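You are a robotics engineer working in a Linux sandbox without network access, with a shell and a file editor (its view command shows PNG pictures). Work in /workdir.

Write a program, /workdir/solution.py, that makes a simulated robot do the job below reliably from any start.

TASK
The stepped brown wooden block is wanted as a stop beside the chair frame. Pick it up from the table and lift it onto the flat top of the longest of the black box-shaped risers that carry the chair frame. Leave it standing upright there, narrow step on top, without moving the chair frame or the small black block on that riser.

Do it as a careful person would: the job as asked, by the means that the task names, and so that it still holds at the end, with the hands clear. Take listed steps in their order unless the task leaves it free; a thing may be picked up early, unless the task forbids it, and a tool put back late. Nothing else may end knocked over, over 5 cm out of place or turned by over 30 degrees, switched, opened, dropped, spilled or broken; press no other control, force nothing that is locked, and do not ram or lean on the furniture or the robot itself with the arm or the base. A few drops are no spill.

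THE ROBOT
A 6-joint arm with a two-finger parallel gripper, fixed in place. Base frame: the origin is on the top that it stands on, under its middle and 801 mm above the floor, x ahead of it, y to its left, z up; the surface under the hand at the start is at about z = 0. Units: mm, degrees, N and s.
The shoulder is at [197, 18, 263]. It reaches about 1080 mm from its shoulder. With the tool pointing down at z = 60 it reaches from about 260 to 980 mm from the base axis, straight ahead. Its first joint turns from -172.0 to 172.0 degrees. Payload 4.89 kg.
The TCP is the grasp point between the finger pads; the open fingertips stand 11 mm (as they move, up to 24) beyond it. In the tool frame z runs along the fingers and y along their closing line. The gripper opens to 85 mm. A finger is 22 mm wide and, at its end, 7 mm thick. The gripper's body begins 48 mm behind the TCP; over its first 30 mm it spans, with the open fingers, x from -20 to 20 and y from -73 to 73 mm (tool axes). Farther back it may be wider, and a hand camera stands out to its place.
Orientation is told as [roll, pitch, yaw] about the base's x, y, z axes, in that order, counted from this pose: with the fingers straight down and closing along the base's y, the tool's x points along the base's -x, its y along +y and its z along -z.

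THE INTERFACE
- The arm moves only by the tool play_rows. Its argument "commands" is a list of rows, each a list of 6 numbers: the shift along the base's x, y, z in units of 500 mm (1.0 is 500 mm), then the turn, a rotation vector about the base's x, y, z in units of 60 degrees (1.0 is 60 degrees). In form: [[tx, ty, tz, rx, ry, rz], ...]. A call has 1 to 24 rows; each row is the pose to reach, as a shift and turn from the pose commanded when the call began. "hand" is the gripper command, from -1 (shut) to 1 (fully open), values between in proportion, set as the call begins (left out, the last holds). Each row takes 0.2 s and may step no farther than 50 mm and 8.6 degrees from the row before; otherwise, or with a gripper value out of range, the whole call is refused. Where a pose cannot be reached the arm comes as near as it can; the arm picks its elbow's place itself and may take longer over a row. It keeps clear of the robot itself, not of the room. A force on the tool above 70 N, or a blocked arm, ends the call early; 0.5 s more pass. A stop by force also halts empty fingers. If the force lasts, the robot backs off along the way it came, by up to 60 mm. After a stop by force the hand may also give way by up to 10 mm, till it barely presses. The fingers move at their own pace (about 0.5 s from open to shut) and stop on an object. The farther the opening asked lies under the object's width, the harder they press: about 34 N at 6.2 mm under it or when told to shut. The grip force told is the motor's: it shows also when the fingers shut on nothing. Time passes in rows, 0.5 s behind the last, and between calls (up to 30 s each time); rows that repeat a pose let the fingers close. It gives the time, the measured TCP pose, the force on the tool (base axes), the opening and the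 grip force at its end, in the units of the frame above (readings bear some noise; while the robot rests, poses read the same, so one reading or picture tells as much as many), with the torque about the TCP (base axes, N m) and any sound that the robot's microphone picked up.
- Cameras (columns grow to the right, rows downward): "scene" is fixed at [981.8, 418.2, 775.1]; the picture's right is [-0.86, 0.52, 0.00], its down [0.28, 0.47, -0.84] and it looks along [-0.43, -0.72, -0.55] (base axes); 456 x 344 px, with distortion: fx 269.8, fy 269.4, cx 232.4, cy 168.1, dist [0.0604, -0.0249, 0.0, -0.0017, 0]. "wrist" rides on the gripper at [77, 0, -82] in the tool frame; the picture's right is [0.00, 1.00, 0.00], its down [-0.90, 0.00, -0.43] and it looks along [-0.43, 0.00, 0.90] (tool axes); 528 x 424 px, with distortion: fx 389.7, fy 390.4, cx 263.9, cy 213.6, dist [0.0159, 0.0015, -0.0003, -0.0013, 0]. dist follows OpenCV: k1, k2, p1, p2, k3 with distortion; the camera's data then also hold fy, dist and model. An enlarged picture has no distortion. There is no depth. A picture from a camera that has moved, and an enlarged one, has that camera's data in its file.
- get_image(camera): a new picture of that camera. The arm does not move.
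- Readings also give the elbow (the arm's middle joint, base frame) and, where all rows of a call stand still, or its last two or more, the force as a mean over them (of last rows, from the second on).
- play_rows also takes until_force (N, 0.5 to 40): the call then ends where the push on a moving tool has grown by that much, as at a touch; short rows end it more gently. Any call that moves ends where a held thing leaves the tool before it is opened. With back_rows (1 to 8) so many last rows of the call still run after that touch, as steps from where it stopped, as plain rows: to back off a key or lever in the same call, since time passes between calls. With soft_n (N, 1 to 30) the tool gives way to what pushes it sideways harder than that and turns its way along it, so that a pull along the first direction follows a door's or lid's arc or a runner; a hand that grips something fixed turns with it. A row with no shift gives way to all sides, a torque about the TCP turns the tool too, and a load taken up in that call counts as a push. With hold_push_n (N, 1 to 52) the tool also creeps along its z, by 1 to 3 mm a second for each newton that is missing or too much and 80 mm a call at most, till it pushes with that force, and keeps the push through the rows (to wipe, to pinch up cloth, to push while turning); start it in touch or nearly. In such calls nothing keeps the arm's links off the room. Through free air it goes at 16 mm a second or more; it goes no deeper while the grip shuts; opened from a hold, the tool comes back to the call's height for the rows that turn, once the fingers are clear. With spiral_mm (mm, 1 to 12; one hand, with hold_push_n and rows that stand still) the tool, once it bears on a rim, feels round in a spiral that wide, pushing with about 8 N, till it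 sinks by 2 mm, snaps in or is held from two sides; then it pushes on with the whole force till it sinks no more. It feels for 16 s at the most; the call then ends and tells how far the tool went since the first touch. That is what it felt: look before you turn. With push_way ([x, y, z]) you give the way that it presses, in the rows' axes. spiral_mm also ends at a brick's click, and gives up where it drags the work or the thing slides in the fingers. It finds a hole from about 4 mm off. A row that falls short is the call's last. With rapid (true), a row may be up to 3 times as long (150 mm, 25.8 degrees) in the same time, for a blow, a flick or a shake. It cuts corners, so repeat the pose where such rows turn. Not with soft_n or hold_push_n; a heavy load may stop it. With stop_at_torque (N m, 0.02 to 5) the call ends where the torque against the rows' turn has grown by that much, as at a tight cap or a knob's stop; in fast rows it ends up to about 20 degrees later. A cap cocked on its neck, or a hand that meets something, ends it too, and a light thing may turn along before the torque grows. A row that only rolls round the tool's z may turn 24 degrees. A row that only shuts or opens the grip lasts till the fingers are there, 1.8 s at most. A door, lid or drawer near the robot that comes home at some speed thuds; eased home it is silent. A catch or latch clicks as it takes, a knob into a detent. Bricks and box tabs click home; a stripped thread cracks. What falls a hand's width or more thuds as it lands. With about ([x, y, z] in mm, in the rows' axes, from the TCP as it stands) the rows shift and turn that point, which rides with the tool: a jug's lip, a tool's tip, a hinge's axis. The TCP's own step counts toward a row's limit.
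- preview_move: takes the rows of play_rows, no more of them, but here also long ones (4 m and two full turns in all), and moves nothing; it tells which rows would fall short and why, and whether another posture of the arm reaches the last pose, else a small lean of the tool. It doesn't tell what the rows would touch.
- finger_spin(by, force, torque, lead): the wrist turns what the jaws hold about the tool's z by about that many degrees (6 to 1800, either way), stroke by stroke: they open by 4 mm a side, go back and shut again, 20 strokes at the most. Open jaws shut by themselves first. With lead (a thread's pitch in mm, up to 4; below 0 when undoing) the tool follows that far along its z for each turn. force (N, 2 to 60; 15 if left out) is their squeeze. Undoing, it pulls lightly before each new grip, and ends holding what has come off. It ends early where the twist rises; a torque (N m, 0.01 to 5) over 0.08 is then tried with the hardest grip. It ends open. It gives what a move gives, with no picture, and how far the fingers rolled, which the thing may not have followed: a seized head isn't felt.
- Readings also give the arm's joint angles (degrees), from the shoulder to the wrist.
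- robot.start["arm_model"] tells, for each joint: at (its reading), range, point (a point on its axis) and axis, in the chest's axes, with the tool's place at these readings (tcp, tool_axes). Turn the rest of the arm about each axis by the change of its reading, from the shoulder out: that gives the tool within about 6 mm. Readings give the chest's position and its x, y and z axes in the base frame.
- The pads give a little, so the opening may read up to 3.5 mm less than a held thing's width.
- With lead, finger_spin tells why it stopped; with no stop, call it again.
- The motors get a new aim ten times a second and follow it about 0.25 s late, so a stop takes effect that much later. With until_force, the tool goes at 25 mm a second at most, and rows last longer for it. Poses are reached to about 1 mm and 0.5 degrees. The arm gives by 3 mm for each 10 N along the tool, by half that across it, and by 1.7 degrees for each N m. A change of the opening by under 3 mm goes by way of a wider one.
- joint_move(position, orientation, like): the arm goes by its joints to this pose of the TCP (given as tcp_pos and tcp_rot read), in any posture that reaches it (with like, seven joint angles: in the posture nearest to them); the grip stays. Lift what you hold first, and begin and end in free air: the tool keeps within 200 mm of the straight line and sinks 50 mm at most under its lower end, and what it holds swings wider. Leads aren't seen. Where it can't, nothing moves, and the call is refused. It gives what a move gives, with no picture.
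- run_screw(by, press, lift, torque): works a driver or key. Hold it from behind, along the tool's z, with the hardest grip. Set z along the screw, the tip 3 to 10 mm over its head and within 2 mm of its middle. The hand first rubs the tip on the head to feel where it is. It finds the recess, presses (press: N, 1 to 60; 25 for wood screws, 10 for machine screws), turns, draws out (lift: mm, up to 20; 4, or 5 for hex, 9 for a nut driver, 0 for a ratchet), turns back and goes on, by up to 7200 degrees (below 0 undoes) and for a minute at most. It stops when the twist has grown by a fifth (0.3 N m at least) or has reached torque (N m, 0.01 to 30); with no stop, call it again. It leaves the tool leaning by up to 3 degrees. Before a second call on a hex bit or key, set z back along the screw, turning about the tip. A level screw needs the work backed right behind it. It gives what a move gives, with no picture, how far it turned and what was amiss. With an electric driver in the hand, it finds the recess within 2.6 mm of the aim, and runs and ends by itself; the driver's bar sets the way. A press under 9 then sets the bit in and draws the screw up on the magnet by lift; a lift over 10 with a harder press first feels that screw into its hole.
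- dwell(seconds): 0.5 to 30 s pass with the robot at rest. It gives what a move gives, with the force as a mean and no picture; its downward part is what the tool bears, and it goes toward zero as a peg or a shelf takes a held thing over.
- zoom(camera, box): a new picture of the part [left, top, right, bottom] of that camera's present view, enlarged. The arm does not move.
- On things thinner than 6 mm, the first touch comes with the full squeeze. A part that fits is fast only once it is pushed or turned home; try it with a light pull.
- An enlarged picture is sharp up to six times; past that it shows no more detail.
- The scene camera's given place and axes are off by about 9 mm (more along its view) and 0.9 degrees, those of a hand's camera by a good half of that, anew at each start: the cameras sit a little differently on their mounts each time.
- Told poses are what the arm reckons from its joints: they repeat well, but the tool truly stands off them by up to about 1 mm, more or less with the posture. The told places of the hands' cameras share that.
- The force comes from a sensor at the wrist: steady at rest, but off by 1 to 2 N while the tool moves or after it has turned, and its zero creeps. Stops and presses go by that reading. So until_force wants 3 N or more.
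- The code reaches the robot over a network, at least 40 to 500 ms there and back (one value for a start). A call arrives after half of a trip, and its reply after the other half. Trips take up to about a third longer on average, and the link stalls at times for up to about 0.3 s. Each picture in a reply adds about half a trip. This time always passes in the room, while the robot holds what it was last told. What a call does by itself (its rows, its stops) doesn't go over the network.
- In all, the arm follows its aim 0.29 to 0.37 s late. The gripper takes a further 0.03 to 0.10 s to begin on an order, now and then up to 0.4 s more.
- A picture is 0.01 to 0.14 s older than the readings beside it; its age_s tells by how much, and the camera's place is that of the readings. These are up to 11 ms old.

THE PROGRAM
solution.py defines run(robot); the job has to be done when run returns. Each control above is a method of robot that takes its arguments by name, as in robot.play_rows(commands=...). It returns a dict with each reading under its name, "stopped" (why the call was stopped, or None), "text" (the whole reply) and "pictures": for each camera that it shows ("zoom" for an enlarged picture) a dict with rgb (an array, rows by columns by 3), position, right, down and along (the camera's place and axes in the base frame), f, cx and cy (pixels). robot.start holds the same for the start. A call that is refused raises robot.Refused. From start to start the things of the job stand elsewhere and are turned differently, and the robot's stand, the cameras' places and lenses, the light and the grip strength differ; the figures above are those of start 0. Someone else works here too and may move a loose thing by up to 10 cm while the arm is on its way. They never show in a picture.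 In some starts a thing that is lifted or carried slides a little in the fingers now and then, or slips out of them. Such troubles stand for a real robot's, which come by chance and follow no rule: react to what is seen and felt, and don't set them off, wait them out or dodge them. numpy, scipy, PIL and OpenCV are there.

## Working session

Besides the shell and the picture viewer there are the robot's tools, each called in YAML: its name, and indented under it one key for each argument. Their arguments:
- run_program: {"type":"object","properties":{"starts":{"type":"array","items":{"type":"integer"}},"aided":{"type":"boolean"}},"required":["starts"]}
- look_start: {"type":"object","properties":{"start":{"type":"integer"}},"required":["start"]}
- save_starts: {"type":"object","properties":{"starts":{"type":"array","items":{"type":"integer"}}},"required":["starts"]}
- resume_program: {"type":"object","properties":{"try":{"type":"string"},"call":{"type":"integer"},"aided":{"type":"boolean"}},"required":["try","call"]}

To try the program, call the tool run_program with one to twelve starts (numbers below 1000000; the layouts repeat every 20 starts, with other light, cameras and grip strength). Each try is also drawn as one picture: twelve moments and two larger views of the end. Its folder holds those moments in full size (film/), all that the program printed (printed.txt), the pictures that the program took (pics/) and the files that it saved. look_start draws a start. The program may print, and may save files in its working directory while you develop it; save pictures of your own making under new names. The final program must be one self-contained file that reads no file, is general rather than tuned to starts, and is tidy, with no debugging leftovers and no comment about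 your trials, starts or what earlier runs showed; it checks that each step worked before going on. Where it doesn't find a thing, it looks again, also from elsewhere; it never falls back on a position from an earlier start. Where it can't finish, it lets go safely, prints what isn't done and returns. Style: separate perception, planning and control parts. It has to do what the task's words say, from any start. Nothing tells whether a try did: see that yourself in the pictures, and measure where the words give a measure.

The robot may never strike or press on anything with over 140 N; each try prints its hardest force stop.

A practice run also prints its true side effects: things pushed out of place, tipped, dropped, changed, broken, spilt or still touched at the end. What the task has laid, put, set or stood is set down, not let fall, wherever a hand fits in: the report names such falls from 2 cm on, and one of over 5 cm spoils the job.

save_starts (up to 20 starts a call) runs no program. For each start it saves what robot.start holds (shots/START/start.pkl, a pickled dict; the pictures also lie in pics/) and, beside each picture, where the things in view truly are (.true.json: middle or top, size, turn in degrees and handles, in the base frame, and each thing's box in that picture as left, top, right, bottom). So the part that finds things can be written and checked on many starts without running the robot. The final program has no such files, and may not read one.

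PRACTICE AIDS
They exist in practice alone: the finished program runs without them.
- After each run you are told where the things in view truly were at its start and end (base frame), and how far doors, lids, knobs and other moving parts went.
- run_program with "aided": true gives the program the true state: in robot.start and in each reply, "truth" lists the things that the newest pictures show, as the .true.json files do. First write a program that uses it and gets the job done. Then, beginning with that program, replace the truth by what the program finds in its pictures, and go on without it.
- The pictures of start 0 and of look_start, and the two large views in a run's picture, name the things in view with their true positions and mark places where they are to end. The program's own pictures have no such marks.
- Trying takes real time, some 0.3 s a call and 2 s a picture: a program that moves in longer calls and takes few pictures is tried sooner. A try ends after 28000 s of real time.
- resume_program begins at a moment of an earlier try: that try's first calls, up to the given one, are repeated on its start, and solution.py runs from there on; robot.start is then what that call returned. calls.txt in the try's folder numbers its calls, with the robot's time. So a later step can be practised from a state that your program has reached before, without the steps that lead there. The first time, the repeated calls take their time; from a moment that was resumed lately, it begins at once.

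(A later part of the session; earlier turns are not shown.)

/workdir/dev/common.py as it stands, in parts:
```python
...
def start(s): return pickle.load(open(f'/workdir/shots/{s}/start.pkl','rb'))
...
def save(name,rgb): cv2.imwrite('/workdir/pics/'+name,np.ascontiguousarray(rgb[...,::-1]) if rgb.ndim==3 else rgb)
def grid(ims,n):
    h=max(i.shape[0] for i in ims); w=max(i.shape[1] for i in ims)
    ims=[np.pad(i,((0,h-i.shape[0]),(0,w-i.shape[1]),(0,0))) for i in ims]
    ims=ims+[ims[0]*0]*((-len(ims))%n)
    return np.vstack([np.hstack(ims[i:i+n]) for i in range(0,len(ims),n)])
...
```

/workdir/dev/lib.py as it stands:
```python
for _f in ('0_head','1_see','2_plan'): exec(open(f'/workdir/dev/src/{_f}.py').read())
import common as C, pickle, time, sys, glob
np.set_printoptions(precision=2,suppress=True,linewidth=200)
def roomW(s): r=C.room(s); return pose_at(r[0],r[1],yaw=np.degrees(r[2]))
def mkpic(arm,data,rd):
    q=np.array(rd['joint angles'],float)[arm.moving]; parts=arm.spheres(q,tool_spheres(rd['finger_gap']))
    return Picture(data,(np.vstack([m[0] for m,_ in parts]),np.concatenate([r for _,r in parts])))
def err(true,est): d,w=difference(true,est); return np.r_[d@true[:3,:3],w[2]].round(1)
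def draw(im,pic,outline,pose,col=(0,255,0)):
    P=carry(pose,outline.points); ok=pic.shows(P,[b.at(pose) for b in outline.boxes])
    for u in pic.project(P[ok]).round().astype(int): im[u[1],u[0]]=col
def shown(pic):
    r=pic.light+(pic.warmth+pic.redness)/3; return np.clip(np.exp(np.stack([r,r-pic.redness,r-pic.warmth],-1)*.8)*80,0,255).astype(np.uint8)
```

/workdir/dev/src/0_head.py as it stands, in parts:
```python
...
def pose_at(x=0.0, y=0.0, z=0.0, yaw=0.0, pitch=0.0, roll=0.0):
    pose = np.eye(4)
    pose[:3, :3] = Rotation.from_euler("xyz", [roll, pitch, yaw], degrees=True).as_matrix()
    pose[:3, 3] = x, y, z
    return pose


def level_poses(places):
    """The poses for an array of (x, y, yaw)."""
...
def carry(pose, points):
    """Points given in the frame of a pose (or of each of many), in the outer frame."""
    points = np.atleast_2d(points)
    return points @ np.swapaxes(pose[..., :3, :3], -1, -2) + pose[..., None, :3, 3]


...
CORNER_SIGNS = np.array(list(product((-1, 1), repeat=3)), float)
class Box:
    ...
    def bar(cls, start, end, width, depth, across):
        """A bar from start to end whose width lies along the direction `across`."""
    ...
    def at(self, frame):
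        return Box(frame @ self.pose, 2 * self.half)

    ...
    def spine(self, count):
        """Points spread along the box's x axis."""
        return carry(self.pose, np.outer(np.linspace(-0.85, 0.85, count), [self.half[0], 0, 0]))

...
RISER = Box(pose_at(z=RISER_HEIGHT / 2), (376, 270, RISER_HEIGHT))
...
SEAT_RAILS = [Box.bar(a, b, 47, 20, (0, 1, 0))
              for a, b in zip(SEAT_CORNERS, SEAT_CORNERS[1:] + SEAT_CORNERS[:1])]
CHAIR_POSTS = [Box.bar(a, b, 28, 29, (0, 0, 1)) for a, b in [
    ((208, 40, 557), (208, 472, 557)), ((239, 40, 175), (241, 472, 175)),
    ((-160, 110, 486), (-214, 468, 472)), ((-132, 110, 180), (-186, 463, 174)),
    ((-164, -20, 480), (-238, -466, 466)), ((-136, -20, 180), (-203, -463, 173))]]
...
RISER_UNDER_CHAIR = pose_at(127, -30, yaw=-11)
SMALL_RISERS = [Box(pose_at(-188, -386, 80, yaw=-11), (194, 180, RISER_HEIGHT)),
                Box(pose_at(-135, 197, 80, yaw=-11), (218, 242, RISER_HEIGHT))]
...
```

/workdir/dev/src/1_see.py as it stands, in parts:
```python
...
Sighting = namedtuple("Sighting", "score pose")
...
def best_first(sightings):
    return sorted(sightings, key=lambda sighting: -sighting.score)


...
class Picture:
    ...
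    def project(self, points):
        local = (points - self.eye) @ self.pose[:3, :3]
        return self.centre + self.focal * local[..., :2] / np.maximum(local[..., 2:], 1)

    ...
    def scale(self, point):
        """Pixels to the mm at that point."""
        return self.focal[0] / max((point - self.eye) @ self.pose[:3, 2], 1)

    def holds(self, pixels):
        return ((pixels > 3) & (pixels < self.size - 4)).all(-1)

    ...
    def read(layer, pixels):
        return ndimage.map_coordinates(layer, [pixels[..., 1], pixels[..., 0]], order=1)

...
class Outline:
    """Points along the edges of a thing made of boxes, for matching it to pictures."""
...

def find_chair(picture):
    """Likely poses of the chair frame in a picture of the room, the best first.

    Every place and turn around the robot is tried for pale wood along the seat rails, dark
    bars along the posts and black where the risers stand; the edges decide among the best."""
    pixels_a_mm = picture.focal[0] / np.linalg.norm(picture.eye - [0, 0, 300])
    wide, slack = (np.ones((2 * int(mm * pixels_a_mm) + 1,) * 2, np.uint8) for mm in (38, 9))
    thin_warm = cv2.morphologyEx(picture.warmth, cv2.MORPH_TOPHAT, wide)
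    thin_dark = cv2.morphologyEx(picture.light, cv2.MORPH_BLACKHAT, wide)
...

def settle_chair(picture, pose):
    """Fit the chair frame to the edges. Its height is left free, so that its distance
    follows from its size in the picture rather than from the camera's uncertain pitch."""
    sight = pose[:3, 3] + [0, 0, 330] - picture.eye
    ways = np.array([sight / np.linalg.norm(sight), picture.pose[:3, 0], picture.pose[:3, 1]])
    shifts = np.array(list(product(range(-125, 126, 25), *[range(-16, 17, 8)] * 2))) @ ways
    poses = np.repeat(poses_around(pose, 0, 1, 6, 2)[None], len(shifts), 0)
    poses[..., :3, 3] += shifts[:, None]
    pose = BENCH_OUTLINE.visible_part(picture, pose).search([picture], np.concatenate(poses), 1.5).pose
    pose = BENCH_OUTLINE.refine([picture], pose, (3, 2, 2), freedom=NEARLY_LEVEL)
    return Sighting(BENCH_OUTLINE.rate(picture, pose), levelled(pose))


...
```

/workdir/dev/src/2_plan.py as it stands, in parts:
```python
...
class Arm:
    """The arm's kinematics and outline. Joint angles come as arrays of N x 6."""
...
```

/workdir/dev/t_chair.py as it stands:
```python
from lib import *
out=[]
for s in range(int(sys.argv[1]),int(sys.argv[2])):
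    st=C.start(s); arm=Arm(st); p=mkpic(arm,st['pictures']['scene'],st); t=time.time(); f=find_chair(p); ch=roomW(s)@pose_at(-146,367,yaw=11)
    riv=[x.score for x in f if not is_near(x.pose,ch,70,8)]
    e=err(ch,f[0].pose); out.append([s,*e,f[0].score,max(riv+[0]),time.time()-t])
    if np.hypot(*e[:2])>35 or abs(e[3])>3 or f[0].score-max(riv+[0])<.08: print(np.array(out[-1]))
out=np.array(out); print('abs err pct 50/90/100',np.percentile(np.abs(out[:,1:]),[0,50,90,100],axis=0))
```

```bash
cd /workdir/dev; cat > t_chair2.py <<'EOF'
from lib import *
ims=[]
for s in map(int,sys.argv[1:]):
    st=C.start(s); arm=Arm(st); p=mkpic(arm,st['pictures']['scene'],st); f=find_chair(p); ch=roomW(s)@pose_at(-146,367,yaw=11)
    print(s,[(round(float(x.score),2),err(ch,x.pose).tolist()) for x in f[:4]],'true support',round(settle_chair(p,ch).score,2),err(ch,settle_chair(p,ch).pose))
    im=shown(p); o=Outline.of(BENCH_OUTLINE.boxes,6); draw(im,p,o,f[0].pose,(255,0,0)); draw(im,p,o,ch); ims.append(im)
C.save('o.png',C.grid(ims,3))
EOF
python3 t_chair2.py 31 37 22
```

```text
31 [(0.36, [-771.8, 271.2, 0.0, -15.3]), (0.35, [-791.6, 285.3, 0.0, -16.5]), (0.34, [-780.6, 321.2, 0.0, -24.1]), (0.29, [-638.2, 247.8, 0.0, -17.7])] true support 0.79 [-18.3  -7.4   0.    1. ]
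37 [(0.42, [-32.2, -10.9, 0.0, -9.6]), (0.27, [-343.1, 131.9, 0.0, -34.8]), (0.26, [-213.0, 50.8, 0.0, -33.9]), (0.25, [-6.4, 50.4, 0.0, -28.4])] true support 0.73 [24.2 -7.   0.   0.3]
22 [(0.46, [-13.4, -34.8, 0.0, 4.0]), (0.43, [-0.8, -30.7, 0.0, 3.0]), (0.43, [1.6, -31.7, 0.0, 3.2]), (0.34, [7.4, 71.1, 0.0, -176.2])] true support 0.73 [ -9.3 -14.    0.    0.5]
```

View /workdir/pics/o.png

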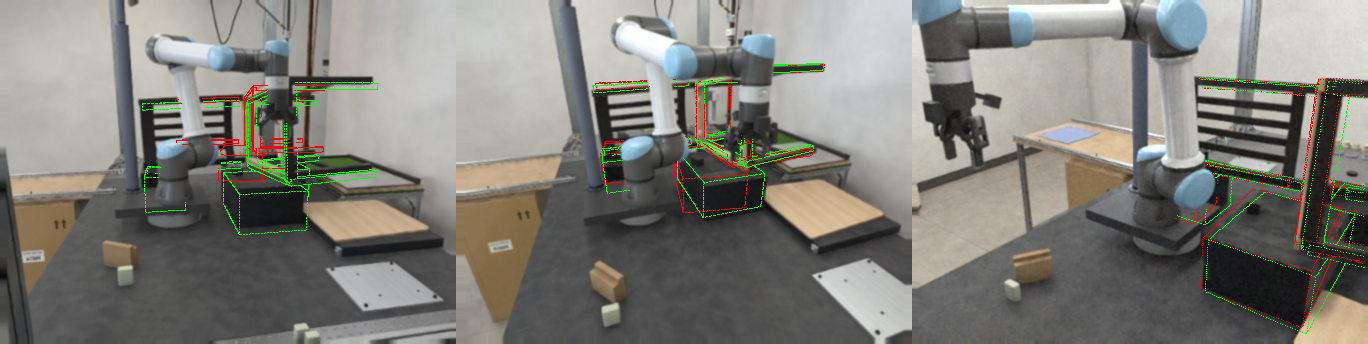

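save_starts:
  starts: [60,61,62,63,64,65,66,67,68,69,70,71,72,73,74,75,76,77,78,79]

```text
shots/60: start.pkl, pics/000_scene.true.json, pics/000_wrist.true.json
shots/61: start.pkl, pics/000_scene.true.json, pics/000_wrist.true.json
shots/62: start.pkl, pics/000_scene.true.json, pics/000_wrist.true.json
shots/63: start.pkl, pics/000_scene.true.json, pics/000_wrist.true.json
shots/64: start.pkl, pics/000_scene.true.json, pics/000_wrist.true.json
shots/65: start.pkl, pics/000_scene.true.json, pics/000_wrist.true.json
shots/66: start.pkl, pics/000_scene.true.json, pics/000_wrist.true.json
shots/67: start.pkl, pics/000_scene.true.json, pics/000_wrist.true.json
shots/68: start.pkl, pics/000_scene.true.json, pics/000_wrist.true.json
shots/69: start.pkl, pics/000_scene.true.json, pics/000_wrist.true.json
shots/70: start.pkl, pics/000_scene.true.json, pics/000_wrist.true.json
shots/71: start.pkl, pics/000_scene.true.json, pics/000_wrist.true.json
shots/72: start.pkl, pics/000_scene.true.json, pics/000_wrist.true.json
shots/73: start.pkl, pics/000_scene.true.json, pics/000_wrist.true.json
shots/74: start.pkl, pics/000_scene.true.json, pics/000_wrist.true.json
shots/75: start.pkl, pics/000_scene.true.json, pics/000_wrist.true.json
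shots/76: start.pkl, pics/000_scene.true.json, pics/000_wrist.true.json
shots/77: start.pkl, pics/000_scene.true.json, pics/000_wrist.true.json
shots/78: start.pkl, pics/000_scene.true.json, pics/000_wrist.true.json
shots/79: start.pkl, pics/000_scene.true.json, pics/000_wrist.true.json
```

save_starts:
  starts: [80,81,82,83,84,85,86,87,88,89,90,91,92,93,94,95,96,97,98,99]

```text
shots/80: start.pkl, pics/000_scene.true.json, pics/000_wrist.true.json
shots/81: start.pkl, pics/000_scene.true.json, pics/000_wrist.true.json
shots/82: start.pkl, pics/000_scene.true.json, pics/000_wrist.true.json
shots/83: start.pkl, pics/000_scene.true.json, pics/000_wrist.true.json
shots/84: start.pkl, pics/000_scene.true.json, pics/000_wrist.true.json
shots/85: start.pkl, pics/000_scene.true.json, pics/000_wrist.true.json
shots/86: start.pkl, pics/000_scene.true.json, pics/000_wrist.true.json
shots/87: start.pkl, pics/000_scene.true.json, pics/000_wrist.true.json
shots/88: start.pkl, pics/000_scene.true.json, pics/000_wrist.true.json
shots/89: start.pkl, pics/000_scene.true.json, pics/000_wrist.true.json
shots/90: start.pkl, pics/000_scene.true.json, pics/000_wrist.true.json
shots/91: start.pkl, pics/000_scene.true.json, pics/000_wrist.true.json
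shots/92: start.pkl, pics/000_scene.true.json, pics/000_wrist.true.json
shots/93: start.pkl, pics/000_scene.true.json, pics/000_wrist.true.json
shots/94: start.pkl, pics/000_scene.true.json, pics/000_wrist.true.json
shots/95: start.pkl, pics/000_scene.true.json, pics/000_wrist.true.json
shots/96: start.pkl, pics/000_scene.true.json, pics/000_wrist.true.json
shots/97: start.pkl, pics/000_scene.true.json, pics/000_wrist.true.json
shots/98: start.pkl, pics/000_scene.true.json, pics/000_wrist.true.json
shots/99: start.pkl, pics/000_scene.true.json, pics/000_wrist.true.json
```

```bash
cd /workdir/dev; python3 - <<'EOF'
s=open('src/1_see.py').read()
a=s.index('def find_chair'); b=s.index('def settle_chair')
s=s[:a]+'''def chair_cues(picture):
    """Pale wood along the seat rails, dark bars along the posts and black where the risers
    stand: for each, its weight, how far every pixel looks like it, and its points on the chair."""
    pixels_a_mm = picture.focal[0] / np.linalg.norm(picture.eye - [0, 0, 300])
    wide, slack = (np.ones((2 * int(mm * pixels_a_mm) + 1,) * 2, np.uint8) for mm in (38, 9))
    thin_warm = cv2.morphologyEx(picture.warmth, cv2.MORPH_TOPHAT, wide)
    thin_dark = cv2.morphologyEx(picture.light, cv2.MORPH_BLACKHAT, wide)
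    wood = np.clip((thin_warm - 0.1) / 0.12, 0, 1) * (picture.light > 0.1) * (picture.warmth > 0.17)
    bars = np.clip(thin_dark / 0.6, 0.3, 1) * (picture.light < 0.35)
    black = np.clip((-0.2 - picture.light) / 0.5, 0, 1)
    layers = [cv2.dilate(wood, slack), cv2.dilate(bars, slack), black]
    for layer, (middle, radius) in product(layers, zip(*picture.robot)):
        if picture.holds(picture.project(middle)):
            cv2.circle(layer, np.int32(picture.project(middle)).tolist(),
                       int(0.8 * radius * picture.scale(middle)), 0.45, -1)
    risers = [RISER.at(RISER_UNDER_CHAIR), *SMALL_RISERS]
    points = [np.vstack([bar.spine(9) for bar in SEAT_RAILS]),
              np.vstack([bar.spine(7) for bar in CHAIR_POSTS]),
              np.vstack([carry(box.pose, CORNER_SIGNS[::2] * box.half * 0.7) for box in risers])]
    return list(zip((0.45, 0.3, 0.25), layers, points))


def vote_for_chair(picture, cues, pitch):
    """Try every place and turn around the robot, as if the camera were pitched by so much."""
    step, count, pad = 15, 141, 40
    line = step * (np.arange(count + 2 * pad) - count // 2 - pad)
    ground = np.stack(np.meshgrid(line, line, [0], indexing="ij"), -1)[:, :, 0]
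    turns = level_poses([(0, 0, yaw) for yaw in range(0, 360, 3)])
    votes = np.zeros((len(turns), count, count), np.float32)
    for weight, layer, points in cues:
        for point in points:
            pixels = picture.project(ground + [0, 0, point[2]]) + picture.focal * [0, np.radians(pitch)]
            plan = picture.read(layer, pixels) * weight / len(points)
            for vote, (i, j) in zip(votes, np.rint(carry(turns, point)[:, 0, :2] / step).astype(int) + pad):
                vote += plan[i:i + count, j:j + count]
    peaks = np.argwhere(votes == ndimage.maximum_filter(votes, 9, mode=("wrap", "nearest", "nearest")))
    return [Sighting(votes[k, i, j], pose_at(line[i + pad], line[j + pad]) @ turns[k])
            for k, i, j in peaks[np.argsort(-votes[tuple(peaks.T)])[:3]]]


def find_chair(picture):
    """Likely poses of the chair frame in a picture of the room, the best first."""
    cues = chair_cues(picture)
    found = []
    for pitch in (0, -1.2, 1.2):
        for vote, guess in vote_for_chair(picture, cues, pitch):
            support, pose = settle_chair(picture, guess)
            found.append(Sighting(support * vote ** 0.5, pose))
    return best_first(found)


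'''+s[b:]
open('src/1_see.py','w').write(s)
EOF
export OMP_NUM_THREADS=1 OPENBLAS_NUM_THREADS=1; (python3 t_chair.py 0 50 > chair.txt &  python3 t_chair.py 50 100; wait); cat chair.txt
```

```text
[54.   -7.6  40.6   0.   -0.1   0.58  0.34  4.47]
[61.   24.7  29.7   0.   -0.8   0.63  0.4   5.21]
[ 62.   -89.8  -28.6    0.    -4.7    0.51   0.51   6.19]
[ 91.   -15.6  -39.2    0.     1.6    0.66   0.5    5.54]
abs err pct 50/90/100 [[ 0.    0.2   0.    0.    0.51  0.24  3.62]
 [ 7.9   9.2   0.    0.4   0.64  0.4   4.84]
 [19.12 21.42  0.    0.9   0.7   0.51  5.66]
 [89.8  40.6   0.    4.7   0.73  0.56  7.45]]
[ 22.     1.6  -31.7    0.     3.2    0.51   0.47   3.85]
abs err pct 50/90/100 [[ 0.3   0.2   0.    0.    0.51  0.26  3.31]
 [ 7.65  8.25  0.    0.4   0.64  0.39  5.05]
 [18.13 17.47  0.    1.01  0.72  0.52  5.81]
 [29.4  31.7   0.    3.2   0.78  0.58  6.2 ]]
```

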